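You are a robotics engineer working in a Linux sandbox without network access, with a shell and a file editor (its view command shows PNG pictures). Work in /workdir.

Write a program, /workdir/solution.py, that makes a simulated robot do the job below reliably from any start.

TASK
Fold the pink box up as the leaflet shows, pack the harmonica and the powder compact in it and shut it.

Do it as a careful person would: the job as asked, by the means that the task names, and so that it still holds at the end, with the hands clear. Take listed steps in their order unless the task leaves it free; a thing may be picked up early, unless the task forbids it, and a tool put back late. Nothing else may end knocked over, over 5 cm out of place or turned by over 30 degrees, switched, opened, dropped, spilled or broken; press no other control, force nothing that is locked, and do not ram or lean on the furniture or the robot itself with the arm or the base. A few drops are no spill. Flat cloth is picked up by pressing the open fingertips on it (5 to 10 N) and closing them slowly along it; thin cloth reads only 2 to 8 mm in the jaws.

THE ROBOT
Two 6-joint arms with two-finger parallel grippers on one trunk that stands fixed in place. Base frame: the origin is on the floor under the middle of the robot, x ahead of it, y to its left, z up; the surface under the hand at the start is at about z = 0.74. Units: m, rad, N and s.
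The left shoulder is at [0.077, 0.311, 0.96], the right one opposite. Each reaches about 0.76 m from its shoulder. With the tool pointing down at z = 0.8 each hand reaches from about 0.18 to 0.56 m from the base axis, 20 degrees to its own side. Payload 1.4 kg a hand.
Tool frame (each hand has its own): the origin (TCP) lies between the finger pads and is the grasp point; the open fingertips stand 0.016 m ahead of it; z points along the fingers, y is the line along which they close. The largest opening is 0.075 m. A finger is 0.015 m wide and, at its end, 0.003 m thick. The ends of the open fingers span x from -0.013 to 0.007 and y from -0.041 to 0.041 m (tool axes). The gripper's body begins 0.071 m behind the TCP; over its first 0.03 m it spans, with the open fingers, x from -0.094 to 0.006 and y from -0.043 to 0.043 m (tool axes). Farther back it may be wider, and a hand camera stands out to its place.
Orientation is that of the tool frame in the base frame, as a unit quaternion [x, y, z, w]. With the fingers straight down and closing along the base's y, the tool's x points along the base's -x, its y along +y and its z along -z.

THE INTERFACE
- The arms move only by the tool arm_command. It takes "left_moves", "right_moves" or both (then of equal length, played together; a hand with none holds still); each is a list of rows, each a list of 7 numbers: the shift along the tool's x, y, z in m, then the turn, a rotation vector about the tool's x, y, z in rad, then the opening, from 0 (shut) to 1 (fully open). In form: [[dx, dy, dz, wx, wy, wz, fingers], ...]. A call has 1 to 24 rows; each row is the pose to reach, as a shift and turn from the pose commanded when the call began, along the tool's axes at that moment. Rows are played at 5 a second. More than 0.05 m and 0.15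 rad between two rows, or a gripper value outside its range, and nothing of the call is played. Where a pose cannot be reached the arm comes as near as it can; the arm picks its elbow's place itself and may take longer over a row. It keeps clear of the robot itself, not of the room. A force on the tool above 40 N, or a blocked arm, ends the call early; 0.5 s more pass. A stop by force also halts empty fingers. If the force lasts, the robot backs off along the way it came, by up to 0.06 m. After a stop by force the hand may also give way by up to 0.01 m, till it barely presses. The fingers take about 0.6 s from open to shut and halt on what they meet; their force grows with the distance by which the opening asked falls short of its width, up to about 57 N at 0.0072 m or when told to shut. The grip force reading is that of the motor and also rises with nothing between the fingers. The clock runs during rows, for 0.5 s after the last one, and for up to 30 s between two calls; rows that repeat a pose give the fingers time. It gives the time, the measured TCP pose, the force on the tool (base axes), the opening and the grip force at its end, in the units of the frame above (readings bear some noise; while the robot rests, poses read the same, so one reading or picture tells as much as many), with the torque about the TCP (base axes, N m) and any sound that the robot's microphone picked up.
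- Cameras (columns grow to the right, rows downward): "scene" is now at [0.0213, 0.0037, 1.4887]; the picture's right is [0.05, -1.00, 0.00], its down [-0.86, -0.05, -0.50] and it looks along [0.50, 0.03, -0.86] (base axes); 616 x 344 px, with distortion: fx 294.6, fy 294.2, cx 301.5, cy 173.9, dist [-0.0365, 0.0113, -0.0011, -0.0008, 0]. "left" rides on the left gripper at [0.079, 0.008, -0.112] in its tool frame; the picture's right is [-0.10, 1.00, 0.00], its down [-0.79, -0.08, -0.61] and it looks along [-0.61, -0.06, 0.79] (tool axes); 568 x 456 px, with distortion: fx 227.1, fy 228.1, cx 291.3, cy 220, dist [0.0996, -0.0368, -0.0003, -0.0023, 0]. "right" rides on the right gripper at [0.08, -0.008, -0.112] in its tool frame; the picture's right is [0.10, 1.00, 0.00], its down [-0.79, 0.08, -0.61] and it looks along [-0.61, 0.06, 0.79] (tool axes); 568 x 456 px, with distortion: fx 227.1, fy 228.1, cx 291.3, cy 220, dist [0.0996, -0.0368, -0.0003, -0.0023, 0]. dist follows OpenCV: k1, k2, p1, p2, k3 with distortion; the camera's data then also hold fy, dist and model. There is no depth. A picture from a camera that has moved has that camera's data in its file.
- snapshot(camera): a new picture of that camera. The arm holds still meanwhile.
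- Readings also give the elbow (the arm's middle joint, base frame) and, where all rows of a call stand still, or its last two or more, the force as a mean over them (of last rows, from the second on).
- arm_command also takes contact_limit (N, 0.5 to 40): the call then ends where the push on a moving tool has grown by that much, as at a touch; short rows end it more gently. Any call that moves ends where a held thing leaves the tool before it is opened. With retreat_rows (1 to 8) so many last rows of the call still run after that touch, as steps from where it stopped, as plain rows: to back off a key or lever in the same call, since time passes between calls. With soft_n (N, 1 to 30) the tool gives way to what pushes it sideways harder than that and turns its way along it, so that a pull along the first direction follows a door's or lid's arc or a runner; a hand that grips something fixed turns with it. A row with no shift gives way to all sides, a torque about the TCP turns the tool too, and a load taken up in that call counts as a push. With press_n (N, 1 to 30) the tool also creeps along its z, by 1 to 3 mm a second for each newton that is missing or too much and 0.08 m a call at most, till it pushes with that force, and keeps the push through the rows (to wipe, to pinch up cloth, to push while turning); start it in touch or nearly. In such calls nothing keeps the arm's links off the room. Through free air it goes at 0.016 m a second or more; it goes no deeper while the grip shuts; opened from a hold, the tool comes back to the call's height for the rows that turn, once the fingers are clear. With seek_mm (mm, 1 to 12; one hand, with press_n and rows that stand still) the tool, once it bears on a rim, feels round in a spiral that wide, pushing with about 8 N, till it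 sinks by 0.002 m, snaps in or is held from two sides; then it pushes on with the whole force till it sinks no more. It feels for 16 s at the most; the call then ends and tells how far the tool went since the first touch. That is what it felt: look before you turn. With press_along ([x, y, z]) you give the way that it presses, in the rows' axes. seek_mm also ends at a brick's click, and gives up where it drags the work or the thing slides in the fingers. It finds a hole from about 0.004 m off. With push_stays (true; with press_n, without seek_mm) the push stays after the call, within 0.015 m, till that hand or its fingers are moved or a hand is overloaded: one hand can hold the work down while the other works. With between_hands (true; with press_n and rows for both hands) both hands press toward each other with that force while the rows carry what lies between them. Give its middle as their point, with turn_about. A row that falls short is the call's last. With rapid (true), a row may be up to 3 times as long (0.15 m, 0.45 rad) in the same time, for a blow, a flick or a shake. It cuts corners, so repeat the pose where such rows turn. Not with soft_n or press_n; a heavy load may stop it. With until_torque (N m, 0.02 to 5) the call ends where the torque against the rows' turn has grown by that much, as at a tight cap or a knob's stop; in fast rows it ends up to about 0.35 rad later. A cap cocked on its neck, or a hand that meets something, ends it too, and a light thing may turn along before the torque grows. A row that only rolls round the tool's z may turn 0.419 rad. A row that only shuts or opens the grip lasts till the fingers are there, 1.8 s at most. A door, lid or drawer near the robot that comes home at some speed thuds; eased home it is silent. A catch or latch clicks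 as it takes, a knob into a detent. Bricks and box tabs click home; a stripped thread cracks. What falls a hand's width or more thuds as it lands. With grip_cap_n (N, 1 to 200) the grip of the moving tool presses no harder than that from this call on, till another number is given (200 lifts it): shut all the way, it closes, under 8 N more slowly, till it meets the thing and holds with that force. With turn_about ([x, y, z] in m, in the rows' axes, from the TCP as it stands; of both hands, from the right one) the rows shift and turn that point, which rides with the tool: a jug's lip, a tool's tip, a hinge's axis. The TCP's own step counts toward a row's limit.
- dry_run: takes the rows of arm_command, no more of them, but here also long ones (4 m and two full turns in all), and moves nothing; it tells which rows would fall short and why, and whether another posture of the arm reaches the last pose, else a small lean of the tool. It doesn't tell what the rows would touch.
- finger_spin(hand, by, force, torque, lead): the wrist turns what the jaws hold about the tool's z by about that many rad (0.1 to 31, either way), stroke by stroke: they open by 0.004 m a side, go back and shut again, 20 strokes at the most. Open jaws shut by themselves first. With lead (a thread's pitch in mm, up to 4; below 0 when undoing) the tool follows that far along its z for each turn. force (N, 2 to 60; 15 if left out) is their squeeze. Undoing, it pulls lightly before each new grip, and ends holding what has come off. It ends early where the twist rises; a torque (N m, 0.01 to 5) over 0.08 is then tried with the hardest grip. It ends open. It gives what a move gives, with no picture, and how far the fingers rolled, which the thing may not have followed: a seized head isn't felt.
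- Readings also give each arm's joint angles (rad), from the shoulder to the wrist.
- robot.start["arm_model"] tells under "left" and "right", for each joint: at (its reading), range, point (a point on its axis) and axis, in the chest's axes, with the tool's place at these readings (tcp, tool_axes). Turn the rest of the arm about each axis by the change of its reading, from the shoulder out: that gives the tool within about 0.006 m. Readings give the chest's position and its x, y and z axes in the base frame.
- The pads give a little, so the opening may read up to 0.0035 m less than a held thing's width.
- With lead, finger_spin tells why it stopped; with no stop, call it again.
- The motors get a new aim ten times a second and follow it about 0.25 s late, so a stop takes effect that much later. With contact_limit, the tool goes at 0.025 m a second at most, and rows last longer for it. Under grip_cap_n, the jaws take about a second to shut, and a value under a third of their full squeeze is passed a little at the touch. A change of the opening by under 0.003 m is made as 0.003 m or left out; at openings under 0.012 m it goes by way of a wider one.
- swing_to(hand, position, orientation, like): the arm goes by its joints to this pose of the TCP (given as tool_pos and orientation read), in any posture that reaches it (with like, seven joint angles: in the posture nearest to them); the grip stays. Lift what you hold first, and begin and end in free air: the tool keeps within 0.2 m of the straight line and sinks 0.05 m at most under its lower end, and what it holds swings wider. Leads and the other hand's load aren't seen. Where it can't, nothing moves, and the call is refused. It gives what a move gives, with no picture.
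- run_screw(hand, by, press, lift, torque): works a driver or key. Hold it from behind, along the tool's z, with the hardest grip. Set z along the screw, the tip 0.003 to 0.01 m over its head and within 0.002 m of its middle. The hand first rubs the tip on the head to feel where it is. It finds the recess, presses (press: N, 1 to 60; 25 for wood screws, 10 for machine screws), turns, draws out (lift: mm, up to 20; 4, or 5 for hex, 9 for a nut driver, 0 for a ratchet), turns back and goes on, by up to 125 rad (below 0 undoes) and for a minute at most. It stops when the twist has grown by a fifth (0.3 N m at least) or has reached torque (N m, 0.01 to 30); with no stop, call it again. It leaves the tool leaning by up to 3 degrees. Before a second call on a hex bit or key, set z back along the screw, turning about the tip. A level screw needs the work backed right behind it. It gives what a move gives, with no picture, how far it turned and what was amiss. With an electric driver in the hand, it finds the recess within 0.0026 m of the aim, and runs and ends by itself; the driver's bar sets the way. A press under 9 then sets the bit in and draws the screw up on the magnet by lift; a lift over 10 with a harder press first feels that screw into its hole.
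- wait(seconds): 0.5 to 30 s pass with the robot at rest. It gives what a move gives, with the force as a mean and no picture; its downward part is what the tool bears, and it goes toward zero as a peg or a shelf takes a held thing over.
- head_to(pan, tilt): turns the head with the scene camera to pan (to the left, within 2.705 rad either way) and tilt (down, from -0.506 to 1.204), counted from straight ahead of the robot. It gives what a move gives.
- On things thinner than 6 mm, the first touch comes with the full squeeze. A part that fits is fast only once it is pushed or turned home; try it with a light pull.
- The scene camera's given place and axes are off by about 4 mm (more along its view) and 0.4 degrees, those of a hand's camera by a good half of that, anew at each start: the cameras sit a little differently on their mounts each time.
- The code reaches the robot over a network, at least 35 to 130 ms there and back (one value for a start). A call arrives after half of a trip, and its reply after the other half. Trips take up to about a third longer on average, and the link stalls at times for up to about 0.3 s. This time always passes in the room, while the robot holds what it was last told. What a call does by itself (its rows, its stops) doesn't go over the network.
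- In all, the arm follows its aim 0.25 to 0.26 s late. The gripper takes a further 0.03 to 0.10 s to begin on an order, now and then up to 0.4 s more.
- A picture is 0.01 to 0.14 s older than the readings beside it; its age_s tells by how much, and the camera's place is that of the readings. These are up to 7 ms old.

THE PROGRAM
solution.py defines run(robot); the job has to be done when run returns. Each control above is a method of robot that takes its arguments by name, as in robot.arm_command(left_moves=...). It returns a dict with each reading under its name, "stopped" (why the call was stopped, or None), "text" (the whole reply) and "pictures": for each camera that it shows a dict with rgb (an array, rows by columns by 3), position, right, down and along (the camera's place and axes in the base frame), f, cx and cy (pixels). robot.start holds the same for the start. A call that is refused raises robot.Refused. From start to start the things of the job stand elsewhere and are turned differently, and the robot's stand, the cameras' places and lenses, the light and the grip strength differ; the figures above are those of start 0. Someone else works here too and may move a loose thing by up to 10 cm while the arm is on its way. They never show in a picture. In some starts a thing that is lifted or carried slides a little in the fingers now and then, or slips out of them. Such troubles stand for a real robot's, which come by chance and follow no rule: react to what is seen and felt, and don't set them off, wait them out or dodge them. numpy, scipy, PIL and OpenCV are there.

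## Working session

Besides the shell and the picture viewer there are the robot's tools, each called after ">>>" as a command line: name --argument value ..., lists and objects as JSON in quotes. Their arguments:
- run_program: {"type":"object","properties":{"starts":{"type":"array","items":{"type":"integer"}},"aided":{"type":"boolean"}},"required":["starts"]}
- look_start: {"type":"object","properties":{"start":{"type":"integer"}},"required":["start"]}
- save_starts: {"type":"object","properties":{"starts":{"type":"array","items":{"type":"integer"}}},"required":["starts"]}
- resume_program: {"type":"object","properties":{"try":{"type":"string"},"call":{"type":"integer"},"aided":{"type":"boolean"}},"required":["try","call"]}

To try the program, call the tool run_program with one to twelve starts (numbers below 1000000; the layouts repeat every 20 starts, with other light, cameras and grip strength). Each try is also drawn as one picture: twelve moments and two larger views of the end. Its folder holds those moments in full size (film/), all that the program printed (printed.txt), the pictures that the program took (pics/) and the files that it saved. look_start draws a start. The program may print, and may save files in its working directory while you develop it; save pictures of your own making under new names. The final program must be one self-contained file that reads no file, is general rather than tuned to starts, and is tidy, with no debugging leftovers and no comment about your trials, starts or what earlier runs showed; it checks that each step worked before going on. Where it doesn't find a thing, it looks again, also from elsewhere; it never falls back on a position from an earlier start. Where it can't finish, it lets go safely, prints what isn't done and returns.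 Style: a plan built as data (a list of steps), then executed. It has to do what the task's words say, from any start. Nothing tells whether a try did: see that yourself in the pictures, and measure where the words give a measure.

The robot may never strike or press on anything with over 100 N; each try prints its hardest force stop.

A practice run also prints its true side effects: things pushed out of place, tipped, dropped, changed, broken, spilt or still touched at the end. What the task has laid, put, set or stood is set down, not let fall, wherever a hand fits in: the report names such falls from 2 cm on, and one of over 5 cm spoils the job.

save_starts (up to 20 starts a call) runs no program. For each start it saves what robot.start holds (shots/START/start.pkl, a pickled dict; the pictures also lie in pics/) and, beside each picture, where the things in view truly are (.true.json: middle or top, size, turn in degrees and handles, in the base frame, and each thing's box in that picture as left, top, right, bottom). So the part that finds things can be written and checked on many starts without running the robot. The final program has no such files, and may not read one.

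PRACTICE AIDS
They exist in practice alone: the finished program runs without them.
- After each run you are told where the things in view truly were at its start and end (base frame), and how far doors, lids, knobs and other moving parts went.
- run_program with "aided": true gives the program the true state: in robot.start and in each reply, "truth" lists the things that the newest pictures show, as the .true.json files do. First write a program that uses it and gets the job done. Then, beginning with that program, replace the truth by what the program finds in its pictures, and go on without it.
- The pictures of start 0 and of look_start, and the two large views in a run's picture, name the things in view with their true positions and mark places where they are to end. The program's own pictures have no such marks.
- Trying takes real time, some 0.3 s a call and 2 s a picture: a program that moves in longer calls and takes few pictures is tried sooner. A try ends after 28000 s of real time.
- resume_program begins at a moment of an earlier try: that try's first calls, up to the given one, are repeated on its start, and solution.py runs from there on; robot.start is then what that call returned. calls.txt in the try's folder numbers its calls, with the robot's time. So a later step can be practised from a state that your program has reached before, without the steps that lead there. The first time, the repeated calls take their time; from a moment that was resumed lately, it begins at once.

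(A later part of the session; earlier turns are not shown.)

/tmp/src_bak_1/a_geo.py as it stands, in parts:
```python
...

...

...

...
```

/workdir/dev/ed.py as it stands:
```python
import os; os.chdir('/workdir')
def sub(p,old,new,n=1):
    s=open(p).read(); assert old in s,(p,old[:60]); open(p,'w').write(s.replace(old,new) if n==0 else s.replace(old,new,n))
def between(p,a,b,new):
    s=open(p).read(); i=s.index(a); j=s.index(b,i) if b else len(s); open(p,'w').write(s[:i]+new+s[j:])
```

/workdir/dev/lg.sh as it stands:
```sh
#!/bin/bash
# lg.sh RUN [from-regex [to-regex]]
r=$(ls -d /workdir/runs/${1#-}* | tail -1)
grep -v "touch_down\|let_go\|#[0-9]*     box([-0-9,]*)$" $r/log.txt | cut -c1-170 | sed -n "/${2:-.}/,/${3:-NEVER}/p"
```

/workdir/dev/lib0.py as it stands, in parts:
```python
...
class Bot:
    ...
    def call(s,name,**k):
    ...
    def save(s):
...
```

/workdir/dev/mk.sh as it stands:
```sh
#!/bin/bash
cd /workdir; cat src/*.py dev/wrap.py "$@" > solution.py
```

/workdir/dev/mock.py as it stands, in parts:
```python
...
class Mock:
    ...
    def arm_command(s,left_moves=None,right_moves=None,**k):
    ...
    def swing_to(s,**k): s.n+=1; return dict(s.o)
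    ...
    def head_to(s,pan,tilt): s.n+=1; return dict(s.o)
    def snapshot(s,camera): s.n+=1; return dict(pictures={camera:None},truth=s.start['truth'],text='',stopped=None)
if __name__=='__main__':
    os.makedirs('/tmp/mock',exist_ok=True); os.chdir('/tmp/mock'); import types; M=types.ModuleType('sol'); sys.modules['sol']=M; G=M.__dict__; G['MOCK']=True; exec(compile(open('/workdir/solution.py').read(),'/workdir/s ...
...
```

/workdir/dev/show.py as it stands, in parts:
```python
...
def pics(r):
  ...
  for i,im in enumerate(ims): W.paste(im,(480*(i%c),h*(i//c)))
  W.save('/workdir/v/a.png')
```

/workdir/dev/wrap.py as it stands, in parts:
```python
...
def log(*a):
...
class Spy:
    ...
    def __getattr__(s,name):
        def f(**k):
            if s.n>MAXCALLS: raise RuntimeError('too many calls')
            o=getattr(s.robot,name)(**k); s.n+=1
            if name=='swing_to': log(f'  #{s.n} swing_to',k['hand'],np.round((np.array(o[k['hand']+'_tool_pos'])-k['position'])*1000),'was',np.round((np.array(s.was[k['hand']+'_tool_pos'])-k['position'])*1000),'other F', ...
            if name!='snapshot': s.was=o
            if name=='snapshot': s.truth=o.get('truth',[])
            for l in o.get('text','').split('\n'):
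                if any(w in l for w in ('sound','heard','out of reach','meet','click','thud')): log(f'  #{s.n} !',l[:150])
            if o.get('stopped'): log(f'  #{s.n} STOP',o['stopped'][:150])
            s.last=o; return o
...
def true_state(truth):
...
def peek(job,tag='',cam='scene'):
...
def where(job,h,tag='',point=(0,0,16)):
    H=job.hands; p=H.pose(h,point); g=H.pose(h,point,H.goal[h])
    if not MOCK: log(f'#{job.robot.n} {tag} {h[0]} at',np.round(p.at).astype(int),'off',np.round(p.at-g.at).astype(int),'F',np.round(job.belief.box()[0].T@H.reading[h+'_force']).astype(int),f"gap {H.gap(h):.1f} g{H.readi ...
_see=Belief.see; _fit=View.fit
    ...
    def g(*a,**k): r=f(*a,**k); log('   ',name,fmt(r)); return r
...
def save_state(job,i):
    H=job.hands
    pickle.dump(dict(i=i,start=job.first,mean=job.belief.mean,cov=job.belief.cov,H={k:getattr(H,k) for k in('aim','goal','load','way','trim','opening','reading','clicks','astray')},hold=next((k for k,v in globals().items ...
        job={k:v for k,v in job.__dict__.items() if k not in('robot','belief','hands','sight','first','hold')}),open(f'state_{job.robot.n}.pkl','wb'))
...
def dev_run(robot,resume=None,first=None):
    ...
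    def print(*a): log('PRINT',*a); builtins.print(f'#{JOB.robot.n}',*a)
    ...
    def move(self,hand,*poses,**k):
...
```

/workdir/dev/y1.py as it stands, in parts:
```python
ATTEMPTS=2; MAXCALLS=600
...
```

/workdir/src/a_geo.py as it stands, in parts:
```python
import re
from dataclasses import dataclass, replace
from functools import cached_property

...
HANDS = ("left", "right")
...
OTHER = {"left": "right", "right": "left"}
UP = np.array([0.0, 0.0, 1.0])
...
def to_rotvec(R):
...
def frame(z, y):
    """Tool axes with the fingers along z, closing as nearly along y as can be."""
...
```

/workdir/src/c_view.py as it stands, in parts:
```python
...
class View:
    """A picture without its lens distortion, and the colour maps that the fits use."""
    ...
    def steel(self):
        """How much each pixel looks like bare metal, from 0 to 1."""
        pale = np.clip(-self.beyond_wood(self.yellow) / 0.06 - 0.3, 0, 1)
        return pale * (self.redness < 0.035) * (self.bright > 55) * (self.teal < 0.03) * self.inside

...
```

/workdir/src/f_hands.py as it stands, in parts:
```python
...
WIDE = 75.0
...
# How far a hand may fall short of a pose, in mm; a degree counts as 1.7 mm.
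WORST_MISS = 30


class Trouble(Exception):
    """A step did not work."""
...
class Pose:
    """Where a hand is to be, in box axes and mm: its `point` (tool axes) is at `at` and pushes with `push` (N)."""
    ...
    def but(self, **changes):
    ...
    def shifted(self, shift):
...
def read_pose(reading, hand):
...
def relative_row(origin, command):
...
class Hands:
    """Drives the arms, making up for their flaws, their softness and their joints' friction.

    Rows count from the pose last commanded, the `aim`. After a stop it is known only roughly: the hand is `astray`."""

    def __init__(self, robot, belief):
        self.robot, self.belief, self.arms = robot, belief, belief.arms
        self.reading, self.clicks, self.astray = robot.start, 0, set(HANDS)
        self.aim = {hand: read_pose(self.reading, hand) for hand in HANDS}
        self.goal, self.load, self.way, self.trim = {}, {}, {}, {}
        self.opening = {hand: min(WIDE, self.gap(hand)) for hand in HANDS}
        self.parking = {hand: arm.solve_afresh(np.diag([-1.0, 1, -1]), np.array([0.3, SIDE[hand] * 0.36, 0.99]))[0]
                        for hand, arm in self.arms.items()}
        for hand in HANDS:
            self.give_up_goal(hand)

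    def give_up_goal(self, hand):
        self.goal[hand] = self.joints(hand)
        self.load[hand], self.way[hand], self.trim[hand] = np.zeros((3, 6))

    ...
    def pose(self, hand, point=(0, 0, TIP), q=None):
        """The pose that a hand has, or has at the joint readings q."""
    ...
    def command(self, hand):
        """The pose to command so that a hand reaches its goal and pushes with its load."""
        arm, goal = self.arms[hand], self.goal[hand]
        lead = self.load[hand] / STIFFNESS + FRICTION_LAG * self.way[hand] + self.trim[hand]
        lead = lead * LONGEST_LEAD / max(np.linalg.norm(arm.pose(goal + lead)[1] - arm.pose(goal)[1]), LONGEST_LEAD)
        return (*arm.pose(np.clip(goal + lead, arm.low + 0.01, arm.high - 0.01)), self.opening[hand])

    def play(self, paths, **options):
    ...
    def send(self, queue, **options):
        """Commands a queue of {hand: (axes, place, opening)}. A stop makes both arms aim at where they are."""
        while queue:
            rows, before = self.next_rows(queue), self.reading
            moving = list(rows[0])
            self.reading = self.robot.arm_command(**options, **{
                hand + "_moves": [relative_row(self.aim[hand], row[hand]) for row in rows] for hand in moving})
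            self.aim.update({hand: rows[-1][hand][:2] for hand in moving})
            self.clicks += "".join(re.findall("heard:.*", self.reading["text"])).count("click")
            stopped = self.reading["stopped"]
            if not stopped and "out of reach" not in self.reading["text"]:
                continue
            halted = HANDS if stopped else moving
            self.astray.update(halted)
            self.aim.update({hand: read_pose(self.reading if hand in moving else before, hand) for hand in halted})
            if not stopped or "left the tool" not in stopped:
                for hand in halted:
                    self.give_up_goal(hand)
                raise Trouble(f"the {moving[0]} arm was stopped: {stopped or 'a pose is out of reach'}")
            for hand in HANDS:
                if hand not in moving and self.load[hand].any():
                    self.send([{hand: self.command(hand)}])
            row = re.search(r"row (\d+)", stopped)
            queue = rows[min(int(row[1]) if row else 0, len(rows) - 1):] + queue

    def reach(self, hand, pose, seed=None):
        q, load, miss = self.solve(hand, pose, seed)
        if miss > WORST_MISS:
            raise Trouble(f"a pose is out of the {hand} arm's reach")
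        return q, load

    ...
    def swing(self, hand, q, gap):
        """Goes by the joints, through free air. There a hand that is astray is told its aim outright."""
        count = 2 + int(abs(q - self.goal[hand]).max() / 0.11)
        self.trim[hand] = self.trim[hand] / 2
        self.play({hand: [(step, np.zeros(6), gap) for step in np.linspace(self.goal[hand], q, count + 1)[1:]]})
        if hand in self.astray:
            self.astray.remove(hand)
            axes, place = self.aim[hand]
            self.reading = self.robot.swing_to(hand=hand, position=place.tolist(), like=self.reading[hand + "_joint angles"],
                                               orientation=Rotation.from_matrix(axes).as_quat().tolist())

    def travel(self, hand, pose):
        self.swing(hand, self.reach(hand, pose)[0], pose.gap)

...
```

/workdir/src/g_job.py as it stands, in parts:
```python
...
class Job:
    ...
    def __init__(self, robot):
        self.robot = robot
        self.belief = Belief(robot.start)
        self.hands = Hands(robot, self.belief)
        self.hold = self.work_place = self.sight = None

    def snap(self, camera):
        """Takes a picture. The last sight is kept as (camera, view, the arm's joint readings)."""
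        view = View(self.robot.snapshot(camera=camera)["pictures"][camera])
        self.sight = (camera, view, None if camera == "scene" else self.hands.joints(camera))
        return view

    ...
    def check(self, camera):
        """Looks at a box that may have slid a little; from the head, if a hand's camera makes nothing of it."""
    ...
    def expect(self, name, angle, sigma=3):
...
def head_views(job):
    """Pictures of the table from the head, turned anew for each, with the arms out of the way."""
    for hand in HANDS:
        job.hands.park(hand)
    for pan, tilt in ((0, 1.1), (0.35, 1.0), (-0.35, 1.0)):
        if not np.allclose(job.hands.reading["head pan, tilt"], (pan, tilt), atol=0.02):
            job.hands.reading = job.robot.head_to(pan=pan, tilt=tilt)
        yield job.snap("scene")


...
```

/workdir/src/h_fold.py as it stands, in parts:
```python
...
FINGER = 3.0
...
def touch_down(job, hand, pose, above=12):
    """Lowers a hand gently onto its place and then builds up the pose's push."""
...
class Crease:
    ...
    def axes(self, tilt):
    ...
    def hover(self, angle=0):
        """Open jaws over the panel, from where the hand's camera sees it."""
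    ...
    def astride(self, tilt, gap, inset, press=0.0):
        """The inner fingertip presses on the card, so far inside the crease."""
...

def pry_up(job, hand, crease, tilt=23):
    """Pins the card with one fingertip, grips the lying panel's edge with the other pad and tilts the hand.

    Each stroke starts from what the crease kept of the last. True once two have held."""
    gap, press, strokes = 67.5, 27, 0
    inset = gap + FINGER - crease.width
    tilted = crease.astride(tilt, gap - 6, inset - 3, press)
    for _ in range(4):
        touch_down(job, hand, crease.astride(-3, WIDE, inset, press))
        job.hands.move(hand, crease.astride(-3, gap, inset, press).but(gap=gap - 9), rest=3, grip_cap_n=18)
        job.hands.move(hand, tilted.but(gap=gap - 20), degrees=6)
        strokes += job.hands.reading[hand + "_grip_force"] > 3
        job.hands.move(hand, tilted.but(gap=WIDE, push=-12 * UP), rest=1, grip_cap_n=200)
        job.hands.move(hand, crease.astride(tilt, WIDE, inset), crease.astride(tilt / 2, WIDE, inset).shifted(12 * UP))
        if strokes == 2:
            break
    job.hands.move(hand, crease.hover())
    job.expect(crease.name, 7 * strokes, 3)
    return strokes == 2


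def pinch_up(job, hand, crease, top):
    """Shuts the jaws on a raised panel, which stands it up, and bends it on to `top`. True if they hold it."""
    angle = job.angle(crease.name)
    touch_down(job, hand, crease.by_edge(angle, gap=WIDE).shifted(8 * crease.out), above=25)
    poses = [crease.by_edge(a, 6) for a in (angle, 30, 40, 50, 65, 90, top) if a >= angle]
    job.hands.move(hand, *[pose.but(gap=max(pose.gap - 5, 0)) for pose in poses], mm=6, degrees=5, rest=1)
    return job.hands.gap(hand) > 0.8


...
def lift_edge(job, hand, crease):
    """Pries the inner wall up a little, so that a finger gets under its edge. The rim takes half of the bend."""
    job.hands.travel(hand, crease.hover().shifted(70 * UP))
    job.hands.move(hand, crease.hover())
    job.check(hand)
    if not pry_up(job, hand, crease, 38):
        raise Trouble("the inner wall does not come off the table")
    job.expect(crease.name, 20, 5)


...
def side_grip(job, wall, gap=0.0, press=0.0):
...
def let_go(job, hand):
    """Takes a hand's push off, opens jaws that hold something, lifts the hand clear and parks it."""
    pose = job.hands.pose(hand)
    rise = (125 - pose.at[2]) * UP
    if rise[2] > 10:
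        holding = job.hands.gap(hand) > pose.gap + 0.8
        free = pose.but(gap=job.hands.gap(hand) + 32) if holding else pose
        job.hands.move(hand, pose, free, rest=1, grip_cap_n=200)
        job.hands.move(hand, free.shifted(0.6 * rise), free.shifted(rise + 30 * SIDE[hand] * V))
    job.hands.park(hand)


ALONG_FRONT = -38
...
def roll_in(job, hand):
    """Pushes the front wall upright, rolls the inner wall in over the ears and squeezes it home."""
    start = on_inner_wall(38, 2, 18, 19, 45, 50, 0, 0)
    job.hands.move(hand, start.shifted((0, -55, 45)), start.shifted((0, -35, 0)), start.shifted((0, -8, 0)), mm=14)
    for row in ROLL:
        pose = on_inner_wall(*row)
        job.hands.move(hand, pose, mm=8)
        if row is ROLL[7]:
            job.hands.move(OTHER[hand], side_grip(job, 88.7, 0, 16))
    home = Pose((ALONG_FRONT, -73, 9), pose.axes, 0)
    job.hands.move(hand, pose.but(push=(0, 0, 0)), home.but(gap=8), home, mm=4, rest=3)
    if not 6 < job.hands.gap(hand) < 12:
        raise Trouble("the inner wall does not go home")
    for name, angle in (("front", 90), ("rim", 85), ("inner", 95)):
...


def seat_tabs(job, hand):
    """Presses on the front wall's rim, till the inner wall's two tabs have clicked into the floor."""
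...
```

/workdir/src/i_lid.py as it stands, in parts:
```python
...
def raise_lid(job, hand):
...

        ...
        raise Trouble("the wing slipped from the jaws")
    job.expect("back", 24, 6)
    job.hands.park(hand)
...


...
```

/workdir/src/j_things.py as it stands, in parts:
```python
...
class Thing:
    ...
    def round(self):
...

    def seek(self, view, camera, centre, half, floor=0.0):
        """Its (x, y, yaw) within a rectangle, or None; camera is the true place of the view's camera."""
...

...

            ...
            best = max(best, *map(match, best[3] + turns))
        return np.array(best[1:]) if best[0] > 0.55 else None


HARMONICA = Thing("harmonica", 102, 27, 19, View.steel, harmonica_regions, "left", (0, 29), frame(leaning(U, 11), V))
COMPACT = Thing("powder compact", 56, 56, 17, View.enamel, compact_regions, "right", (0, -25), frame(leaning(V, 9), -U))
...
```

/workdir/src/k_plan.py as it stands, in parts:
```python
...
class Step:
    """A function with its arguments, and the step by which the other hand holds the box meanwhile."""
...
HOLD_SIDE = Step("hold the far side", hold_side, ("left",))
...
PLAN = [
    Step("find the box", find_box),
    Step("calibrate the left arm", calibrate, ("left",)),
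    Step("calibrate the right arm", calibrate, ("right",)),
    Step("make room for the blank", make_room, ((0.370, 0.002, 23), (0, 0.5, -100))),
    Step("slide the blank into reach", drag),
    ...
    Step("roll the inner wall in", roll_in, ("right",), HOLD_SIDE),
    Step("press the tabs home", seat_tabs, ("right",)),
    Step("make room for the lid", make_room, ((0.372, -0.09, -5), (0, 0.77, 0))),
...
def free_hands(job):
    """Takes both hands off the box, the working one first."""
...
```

```bash
cd /workdir; cat > /tmp/e.py <<'E'
exec(open('/workdir/dev/ed.py').read())
p='src/f_hands.py'
sub(p,'''    Rows count from the pose last commanded, the `aim`. After a stop it is known only roughly: the hand is `astray`."""''','''    The robot counts rows from the pose last commanded, which is kept as a hand's `aim`."""''')
sub(p,"self.reading, self.clicks, self.astray = robot.start, 0, set(HANDS)","self.reading, self.clicks = robot.start, 0")
between(p,"            halted = HANDS if stopped else moving","            if not stopped or \"left the tool\"",'''            halted = HANDS if stopped else moving
            self.aim.update({hand: read_pose(before, hand) for hand in halted})
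            for hand in moving:
                self.aim_afresh(hand)
''')
sub(p,'''    def reach(self, hand''','''    def aim_afresh(self, hand):
        """Commands outright the pose that a hand has, as a stop leaves its aim unknown."""
        self.aim[hand] = read_pose(self.reading, hand)
        with suppress(self.robot.Refused):
            self.reading = self.robot.swing_to(hand=hand, position=self.reading[hand + "_tool_pos"],
                                               orientation=self.reading[hand + "_orientation"],
                                               like=self.reading[hand + "_joint angles"])

    def reach(self, hand''')
between(p,'''        """Goes by the joints, through free air. There''',"        count = 2 + int",'''        """Goes by the joints, through free air."""
''')
between(p,"        if hand in self.astray:","\n    def travel","")
sub(p,'''        return (*arm.pose(np.clip(goal + lead, arm.low + 0.01, arm.high - 0.01)), self.opening[hand])
''','''        axes, place = arm.pose(np.clip(goal + lead, arm.low + 0.01, arm.high - 0.01))
        half = self.opening[hand] / 2 + 25
        corners = place + np.array([(0, half, -51), (0, -half, -51), (98, 0, -122)]) @ axes.T / 1000
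        place[0] += STAND_FRONT - corners[corners[:, 2] < STAND_TOP, 0].min(initial=STAND_FRONT)
        return axes, place, self.opening[hand]
''')
sub(p,'''"""The pose to command so that a hand reaches its goal and pushes with its load."""''','''"""The pose to command so that a hand reaches its goal and pushes with its load; it keeps off the stand."""''')
sub(p,"WORST_MISS = 30\n","WORST_MISS = 30\nSTAND_FRONT, STAND_TOP = 0.17, 0.88\n")
sub('src/a_geo.py',"import re\n","import re\nfrom contextlib import suppress\n")
p='dev/wrap.py'
sub(p,",'clicks','astray')",",'clicks')")
sub(p,"""np.round(p.at-g.at).astype(int),'F'""","""np.round(p.at-g.at).astype(int),'o',np.round(np.degrees(to_rotvec(p.axes@g.axes.T))).astype(int),'F'""")
sub(p,"            o=getattr(s.robot,name)(**k); s.n+=1\n","            try: o=getattr(s.robot,name)(**k); s.n+=1\n            except s.Refused as e: log('  REFUSED',name,str(e)[:200]); raise\n")
sub(p,"'was',np.round((np.array(s.was[k['hand']+'_tool_pos'])-k['position'])*1000),'other F',s.was[OTHER[k['hand']]+'_force'][2],o[OTHER[k['hand']]+'_force'][2])\n            if name!='snapshot': s.was=o\n",")\n")
E
python3 /tmp/e.py; cat > dev/x1.py <<'E'
LAST=14; ATTEMPTS=1
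def exp(job,hand):
    H=job.hands
    def pk(t): peek(job,t,'right'); a=true_state(job.robot.truth)[1]; log('    ',{k:a[k] for k in('front','rim','inner') if k in a})
    pk('squeezed')
    home = Pose((ALONG_FRONT, -73, 14), frame(-UP,V), 0)
    H.move(hand,home.but(gap=36),rest=2); pk('open')
    H.move(hand,home.shifted(6*UP).but(gap=20),home.shifted(6*UP),rest=4,grip_cap_n=12); pk('light')
    H.move(hand,home.shifted(-10*UP).but(push=-14*UP),mm=3,rest=2); pk('slid')
    H.move(hand,home.shifted(-10*UP).but(gap=36),rest=2,grip_cap_n=200); pk('open')
    free_hands(job); seat_tabs(job,hand)
PLAN[14]=Step('exp',exp,('right',),HOLD_SIDE)
def run(robot): dev_run(robot,('081_start12',222))
E
dev/mk.sh dev/x1.py
```

```text
(no output)
```

>>> resume_program --try "081_start12" --call 222 --aided true

```text
start 12: the program ran to its end; ended at 422 s after 23 calls; force stops 0; side effects: none; picture: runs/082_start12/film.png
truly, at the start (base frame, m): pink box middle [0.345, -0.061, 0.741], turned 7.0 degrees; harmonica middle [0.579, 0.163, 0.749], turned -152.0 degrees; pink box inside top [0.345, -0.059, 0.743], turned 7.0 degrees; powder compact middle [0.607, -0.176, 0.748], turned -69.0 degrees; cedar ring middle [0.335, 0.455, 0.79], turned -81.0 degrees; folded orange t-shirt middle [0.336, 0.46, 0.771], turned -89.0 degrees; folded red t-shirt middle [0.335, 0.452, 0.75], turned -91.0 degrees; pink box left front ear middle [0.248, -0.177, 0.741], turned to -0.0 degrees (shut 90.0, open 0.0); pink box front wall middle [0.359, -0.166, 0.741], turned to -0.0 degrees (shut 90.0, open 0.0); pink box wall top middle [0.363, -0.199, 0.741], turned to -0.0 degrees (shut 90.0, open 0.0); pink box inner wall middle [0.367, -0.231, 0.741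], turned to -0.0 degrees (shut 90.0, open 0.0); pink box left side middle [0.235, -0.075, 0.741], turned to -0.0 degrees (shut 90.0, open 0.0); blue shorts middle [0.571, 0.43, 0.775], its own corners (two of the hem, then the upper outer ends) [[0.522, 0.446, 0.745], [0.564, 0.33, 0.745], [0.605, 0.378, 0.745], [0.602, 0.423, 0.745]], the middle of its top edge [0.665, 0.459, 0.749], 26% lying open; tub middle [0.567, 0.43, 0.777], turned -90.0 degrees; pink box right front ear middle [0.468, -0.148, 0.741], turned to -0.0 degrees (shut 90.0, open 0.0); pink box left back ear middle [0.222, 0.027, 0.741], turned to 0.0 degrees (shut 90.0, open 0.0)
truly, at the end (base frame, m): pink box middle [0.362, -0.005, 0.741], turned 23.0 degrees; harmonica middle [0.579, 0.163, 0.749], turned -152.0 degrees; pink box inside top [0.362, -0.003, 0.743], turned 23.0 degrees; powder compact middle [0.607, -0.176, 0.748], turned -69.0 degrees; cedar ring middle [0.335, 0.455, 0.79], turned -81.0 degrees; folded orange t-shirt middle [0.336, 0.46, 0.771], turned -89.0 degrees; cedar block middle [0.295, -0.485, 0.779], turned -73.0 degrees; brush middle [0.37, -0.485, 0.784], turned -88.0 degrees; folded grey shorts middle [0.336, -0.482, 0.763], turned -89.0 degrees; folded red t-shirt middle [0.335, 0.452, 0.75], turned -91.0 degrees; pink box lid flap middle [0.245, 0.275, 0.742], turned to 0.1 degrees (shut 90.0, open 0.0); folded black shorts middle [0.323, -0.492, 0.747], turned -91.0 degrees; pink box right lid wing middle [0.372, 0.228, 0.742], turned to 0.2 degrees (shut 90.0, open 0.0); pink box lid middle [0.282, 0.186, 0.741], turned to -0.0 degrees (shut 90.0, open 0.0); pink box left lid wing middle [0.189, 0.151, 0.742], turned to 0.5 degrees (shut 90.0, open 0.0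); pink box wall top middle [0.391, -0.072, 0.801], turned to 89.6 degrees (shut 90.0, open 0.0)
truly, parts that move: pink box left front ear turns from 90 (shut) to 0 (open) degrees: -0 at the start, -35 to 162.4 on the way, 89.6 at the end; pink box front wall turns from 90 (shut) to 0 (open) degrees: -0 at the start, -0.3 to 90.5 on the way, 89.5 at the end; pink box wall top turns from 90 (shut) to 0 (open) degrees: -0 at the start, -0.5 to 97.4 on the way, 89.6 at the end; pink box inner wall turns from 90 (shut) to 0 (open) degrees: -0 at the start, -0 to 110.1 on the way, 89.7 at the end; pink box left side turns from 90 (shut) to 0 (open) degrees: -0 at the start, -0 to 151.2 on the way, 89.2 at the end; pink box right front ear turns from 90 (shut) to 0 (open) degrees: -0 at the start, -35.8 to 159.1 on the way, 89.6 at the end; pink box left back ear turns from 90 (shut) to 0 (open) degrees: 0 at the start, -35.3 to 172 on the way, 90.4 at the end; pink box lid flap turns from 90 (shut) to 0 (open) degrees: 0 at the start, 0 to 0.1 on the way, 0.1 at the end
#243 reached the end 243
```

```bash
cd /workdir; dev/lg.sh - 
```

```text
== 14 exp @222 t=385.6
#223 squeezed box(362,-5,23) fe-=90 front=90 inner=110 rim=70 s-=89 fe+=90
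     {'front': 90.0, 'rim': 70.0, 'inner': 110.1}
#224 exp:5 r at [-38 -74  15] off [ 0 -1  1] o [0 0 0] F [-1  1 -1] gap 36.0 g0
#225 open box(362,-5,23)
     {'front': 89.9, 'rim': 69.6, 'inner': 109.1}
#226 exp:6 r at [-38 -74  21] off [ 0 -1  1] o [0 0 0] F [-2  1  0] gap 8.7 g36
#227 light box(363,-5,23)
     {'front': 90.0, 'rim': 70.5, 'inner': 109.6}
#228 exp:7 r at [-39 -74  18] off [-1 -1 14] o [0 0 0] F [ 1  0 23] gap 8.7 g36
#229 slid box(363,-5,23)
     {'front': 90.0, 'rim': 70.8, 'inner': 109.3}
  #230 ! heard: click, click
#230 exp:8 r at [-37 -79   5] off [ 1 -6  1] o [-1  0  0] F [-1 -1  1] gap 35.7 g0
#231 open box(362,-5,23) inner=90 rim=90
     {'front': 89.5, 'rim': 89.6, 'inner': 89.7}
#239 r(56, 59) box(362,-5,23) err[-1.8  1.7  0.2] rim=90/85 inner=90/95
#242 seat_tabs:7 r at [-12 -73  61] off [-2 -1 -2] o [-1  1  0] F [-1  0 20] gap 0.0 g42
#243 seat_tabs:8 r at [ -9 -72 134] off [1 0 1] o [0 0 0] F [-1  0 -3] gap 0.0 g43
== end @243 t=417.4
PRINT reached the end 243
#245 final box(362,-5,23)
```

```bash
cd /workdir; cat > /tmp/e.py <<'E'
exec(open('/workdir/dev/ed.py').read())
p='src/h_fold.py'
between(p,"    home = Pose((ALONG_FRONT, -73, 9)",None,'''    home = astride_front(12)
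    job.hands.move(hand, pose.but(push=(0, 0, 0)), home.but(gap=8), home, mm=4, rest=3)
    bear_down(job, hand)


def astride_front(height, gap=0.0):
    return Pose((ALONG_FRONT, -73, height), frame(-UP, V), gap)


def bear_down(job, hand):
    """Bears down on the pinched double wall as the jaws open: their drag takes the inner wall's tabs into the floor."""
    if not 6 < job.hands.gap(hand) < 12:
        raise Trouble("the inner wall does not lie against the front wall")
    for name, angle in (("front", 90), ("rim", 88), ("inner", 92)):
        job.expect(name, angle, 0.5)
    job.hands.move(hand, astride_front(4).but(push=-17 * UP), mm=3, rest=2)
    job.hands.move(hand, astride_front(4, 36), rest=2)
    job.hands.move(hand, astride_front(85, 44))


def seat_tabs(job, hand):
    """Pinches the double wall again, till both tabs have been heard to click."""
    for _ in range(4):
        if job.hands.clicks < 2:
            job.hands.move(OTHER[hand], side_grip(job, 88.7, 0, 16))
            job.hands.travel(hand, astride_front(85, 50))
            job.check(hand)
            job.hands.move(hand, astride_front(20, 44), astride_front(20), mm=14, rest=3)
            bear_down(job, hand)
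    if job.hands.clicks < 2:
        raise Trouble("the tabs do not click home")
''')
between(p,"def pry_up(job","def pinch_up(",'''def pry_up(job, hand, crease, tilt=23, press=27):
    """Pins the card with one fingertip, grips the lying panel's edge with the other pad and tilts the hand.

    Each stroke starts from what the crease kept of the last. True once two have held."""
    hands, gap, level, strokes = job.hands, 67.5, -3, 0
    inset = gap + FINGER - crease.width
    tilted = crease.astride(tilt, gap - 6, inset - 3, press)
    for _ in range(5):
        touch_down(job, hand, crease.astride(level, WIDE, inset, press))
        hands.move(hand, crease.astride(level, gap, inset, press).but(gap=gap - 9), rest=3, grip_cap_n=18)
        if hands.reading[hand + "_grip_force"] < 3 and not strokes:
            hands.move(hand, crease.astride(level, WIDE, inset), crease.astride(level, WIDE, inset).shifted(12 * UP))
            level = max(level - 2.5, -8)
            continue
        hands.move(hand, tilted.but(gap=gap - 20), degrees=6)
        strokes += hands.reading[hand + "_grip_force"] > 3
        hands.move(hand, tilted.but(gap=WIDE, push=-12 * UP), rest=1)
        hands.move(hand, crease.astride(tilt, WIDE, inset), crease.astride(tilt / 2, WIDE, inset).shifted(12 * UP))
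        if strokes == 2:
            break
    hands.move(hand, crease.hover(), grip_cap_n=200)
    job.expect(crease.name, 7 * strokes, 3)
    return strokes == 2


''')
sub(p,"pry_up(job, hand, crease, 38)","pry_up(job, hand, crease, 38, 24)")
sub(p,'''    """Takes a hand's push off, opens jaws that hold something, lifts the hand clear and parks it."""''','''    """Takes a hand's push off, opens jaws that hold card, lifts the hand clear and parks it."""''')
p='src/f_hands.py'
sub(p,'''            self.reading = self.robot.arm_command(**options, **{
                hand + "_moves": [relative_row(self.aim[hand], row[hand]) for row in rows] for hand in moving})
''','''            self.reading = self.call("arm_command", **options, **{
                hand + "_moves": [relative_row(self.aim[hand], row[hand]) for row in rows] for hand in moving})
''')
sub(p,'''            self.clicks += "".join(re.findall("heard:.*", self.reading["text"])).count("click")\n''','')
sub(p,'''            self.reading = self.robot.swing_to(hand=hand, position=self.reading[hand + "_tool_pos"],
                                               orientation=self.reading[hand + "_orientation"],
                                               like=self.reading[hand + "_joint angles"])''','''            self.reading = self.call("swing_to", hand=hand, position=self.reading[hand + "_tool_pos"],
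                                     orientation=self.reading[hand + "_orientation"],
                                     like=self.reading[hand + "_joint angles"])''')
sub(p,'''    def give_up_goal(''','''    def call(self, control, **arguments):
        """Calls one of the robot's controls and counts the clicks that were heard meanwhile."""
        reply = getattr(self.robot, control)(**arguments)
        self.clicks += "".join(re.findall("heard:.*", reply["text"])).count("click")
        return reply

    def give_up_goal(''')
p='src/g_job.py'
sub(p,'self.robot.snapshot(camera=camera)','self.hands.call("snapshot", camera=camera)')
sub(p,'job.robot.head_to(pan=pan, tilt=tilt)','job.hands.call("head_to", pan=pan, tilt=tilt)')
sub(p,"self.hold = self.work_place = self.sight = None","self.hold = self.work_place = self.sight = self.taken = None")
sub('src/k_plan.py','seat_tabs, ("right",)),','seat_tabs, ("right",), HOLD_SIDE),')
sub('src/i_lid.py','job.expect("back", 24, 6)','job.expect("back", 18, 4)')
sub('src/c_view.py','''        return pale * (self.redness < 0.035) * (self.bright > 55) * (self.teal < 0.03) * self.inside''','''        return pale * (self.redness < 0.035) * np.where(self.bright > 55, 1, 0.6) * (self.teal < 0.03) * self.inside''')
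E
python3 /tmp/e.py; cat > dev/seeks.py <<'E'
"""seeks.py run call thing : offline seek with nominal camera"""
from redo import *
import json
def load(run,n):
    f=SHOW.pics(run)[n]; d=json.load(open(f[:-4]+'.json')); d=d.get('camera',d) if not 'f' in d else d
    return View({**d,'rgb':np.array(Image.open(f).convert('RGB'))})
def score(thing,view,centre,half,floor=0):
    src=open('/workdir/src/j_things.py').read(); import textwrap
    s=textwrap.dedent(src[src.index('    def seek'):src.index('HARMONICA =')]).replace('return np.array(best[1:]) if','return np.array(best) if 1 or'); D=dict(G); exec(s,D)
    return D['seek'](thing,view,view.place,centre,half,floor)*(100,1000,1000,57.3)
if __name__=='__main__':
    for run,n,c in(('081_start2',382,(.38,.05)),('081_start2',367,(.52,.28)),('081_start2',238,(.49,.26)),('081_start2',379,(.45,.03)),('081_start2',364,(.45,.03))):
        v=load(run,n); print(run,n,score(HARMONICA,v,c,(.11,.11) if v.width<600 else (.27,.44)))
    v=load('081_start2',382); Image.fromarray(np.hstack([v.rgb.clip(0,255),np.dstack([v.steel()*255,(v.card_or_wood>0)*255,(v.card_or_wood<0)*155])]).astype(np.uint8)).save('/workdir/v/a.png')
E
cd dev; python3 seeks.py
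```

```text
081_start2 382 [ 65.1 378.   49.5  87.7]
081_start2 367 [ 91.6 524.  285.5 137.5]
081_start2 238 [ 78.3 489.5 265.5  99.7]
081_start2 379 [ 71.4 378.   52.   80.8]
081_start2 364 [ 86.7 523.5 280.  135.8]
```

View /workdir/v/a.png

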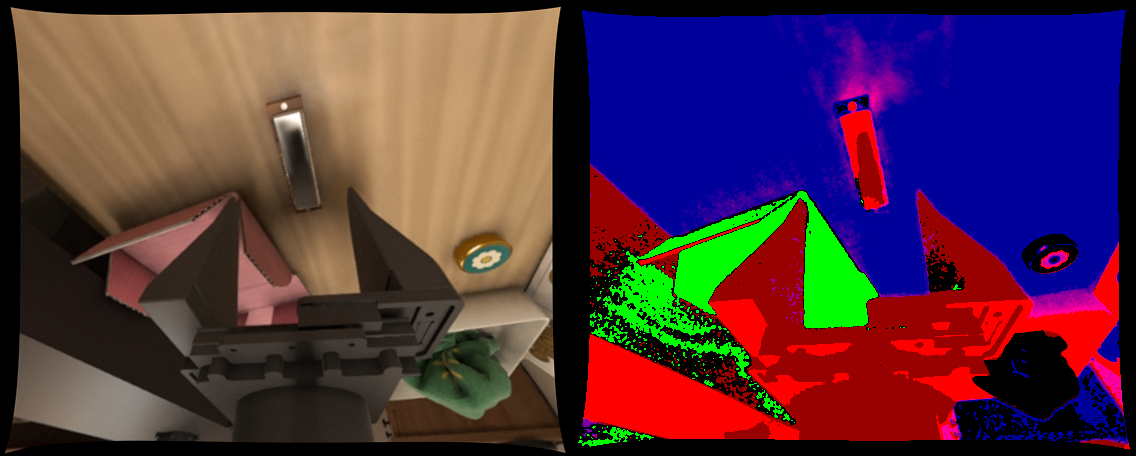

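```bash
cd /workdir; wc -l src/*.py; cat src/a_geo.py src/b_box.py
```

```text
   46 src/a_geo.py
   78 src/b_box.py
  181 src/c_view.py
   60 src/d_arm.py
  131 src/e_belief.py
  211 src/f_hands.py
  107 src/g_job.py
  375 src/h_fold.py
  115 src/i_lid.py
  222 src/j_things.py
  100 src/k_plan.py
 1626 total
import re
from contextlib import suppress
from dataclasses import dataclass, replace
from functools import cached_property

import cv2
import numpy as np
from scipy.ndimage import gaussian_filter, map_coordinates, median_filter
from scipy.spatial.transform import Rotation

TABLE = 0.74
HANDS = ("left", "right")
SIDE = {"left": 1, "right": -1}
OTHER = {"left": "right", "right": "left"}
UP = np.array([0.0, 0.0, 1.0])


# ---------------------------------------------------------------- geometry

def unit(v):
    v = np.asarray(v, float)
    return v / np.linalg.norm(v)


def turn(axis, angle):
    """Rotation matrix about a unit axis."""
    x, y, z = axis
    k = np.array([[0, -z, y], [z, 0, -x], [-y, x, 0]])
    return np.eye(3) + np.sin(angle) * k + (1 - np.cos(angle)) * k @ k


def from_rotvec(v):
    angle = np.linalg.norm(v)
    return turn(np.asarray(v) / angle, angle) if angle > 1e-12 else np.eye(3)


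def to_rotvec(R):
    return Rotation.from_matrix(R).as_rotvec()


def frame(z, y):
    """Tool axes with the fingers along z, closing as nearly along y as can be."""
    z = unit(z)
    y = unit(y - z * np.dot(y, z))
    return np.c_[np.cross(y, z), y, z]


# ---------------------------------------------------------------- the box
# Box axes, in mm: u across the box, v from the front wall to the lid, w up.

CARD = 3.0


def mirrored(half):
    return half + [(-u, v) for u, v in reversed(half)]


def rect(u0, u1, v0, v1):
    return [(u0, v0), (u1, v0), (u1, v1), (u0, v1)]


def build_panels():
    """name -> (parent, a point on the crease, direction away from it, convex pieces)."""
    panels = {
        "base": (None, (0, 0), (0, 0), [rect(-81.5, 81.5, -76.5, 76.8)]),
        "front": ("base", (0, -76.5), (0, -1), [rect(-82.7, 82.7, -135.5, -76.5)]),
        "rim": ("front", (0, -135.5), (0, -1), [rect(-79, 79, -142.5, -135.5)]),
        "inner": ("rim", (0, -142.5), (0, -1), [mirrored([(76, -200), (79, -142.5)]),
                                                rect(28, 61, -203, -199), rect(-61, -28, -203, -199)]),
        "back": ("base", (0, 76.8), (0, 1), [rect(-81, 81, 76.8, 136.5)]),
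        "lid": ("back", (0, 136.5), (0, 1), [rect(-77, 77, 136.5, 279)]),
        "flap": ("lid", (0, 279), (0, 1), [mirrored([(72.5, 279), (60.5, 330)])]),
    }
    for s, tag in ((1, "+"), (-1, "-")):
        def flip(points):
            return [[(s * u, v) for u, v in points]]
        panels["side" + tag] = ("base", (s * 81.5, 0), (s, 0), flip(rect(81.5, 140.4, -72.8, 75)))
        panels["front ear" + tag] = ("side" + tag, (s * 110, -72.8), (0, -1), flip(
            [(84.3, -72.8), (138.5, -72.8), (138.5, -112), (128, -132.8), (84.3, -132.8)]))
        panels["back ear" + tag] = ("side" + tag, (s * 110, 75), (0, 1), flip(
            [(84.3, 75), (138.5, 75), (138.5, 113.5), (128, 134.3), (84.3, 134.3)]))
        panels["wing" + tag] = ("lid", (s * 77, 210), (s, 0), flip(
            [(77, 143.5), (87, 145.3), (96, 151), (104, 159.5), (112, 170), (128, 200.5), (128, 253), (77, 272.5)]))
    return panels


PANELS = build_panels()
CREASES = [name for name in PANELS if name != "base"]
# Dark gaps in the flat card, each with the creases that must lie flat for it to show.
GAPS = [gap for s, tag in ((1, "+"), (-1, "-")) for gap in (
    (rect(s * 26, s * 62.5, -71.7, -66.8), ()),
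    (rect(s * 82.5, s * 84.5, -132.8, -73), ("side" + tag, "front")),
    (rect(s * 81, s * 84.3, 75, 134.3), ("side" + tag, "back")))]


def panel_poses(angles):
    """name -> (R, t) that take a point of the flat blank to the folded box, in box axes."""
    poses = {"base": (np.eye(3), np.zeros(3))}
    for name in CREASES:
        parent, (u, v), (du, dv), _ = PANELS[name]
        hinge = np.array([u, v, CARD / 2])
        fold = turn((dv, -du, 0), np.radians(angles[name]))
        R, t = poses[parent]
        poses[name] = (R @ fold, t + R @ (hinge - fold @ hinge))
    return poses


def edge_samples(step=5.0):
    """Points along all panel edges with their tangents, panel numbers and gap numbers."""
    rows = []
    outlines = [(k, -1, piece, (0, CARD)) for k, name in enumerate(PANELS) for piece in PANELS[name][3]]
    outlines += [(0, g, gap, (CARD,)) for g, (gap, _) in enumerate(GAPS)]
    for panel, gap, points, levels in outlines:
        points = np.array(points, float)
        for a, b in zip(points, np.roll(points, -1, 0)):
            n = int(np.linalg.norm(b - a) / step + 0.2)
            rows += [(*(a + (b - a) * (i + 0.5) / n), w, *unit(b - a), 0, panel, gap)
                     for i in range(n) for w in levels]
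    rows = np.array(rows)
    return rows[:, :3], rows[:, 3:6], rows[:, 6].astype(int), rows[:, 7].astype(int)


EDGE_POINT, EDGE_TANGENT, EDGE_PANEL, EDGE_GAP = edge_samples()
```

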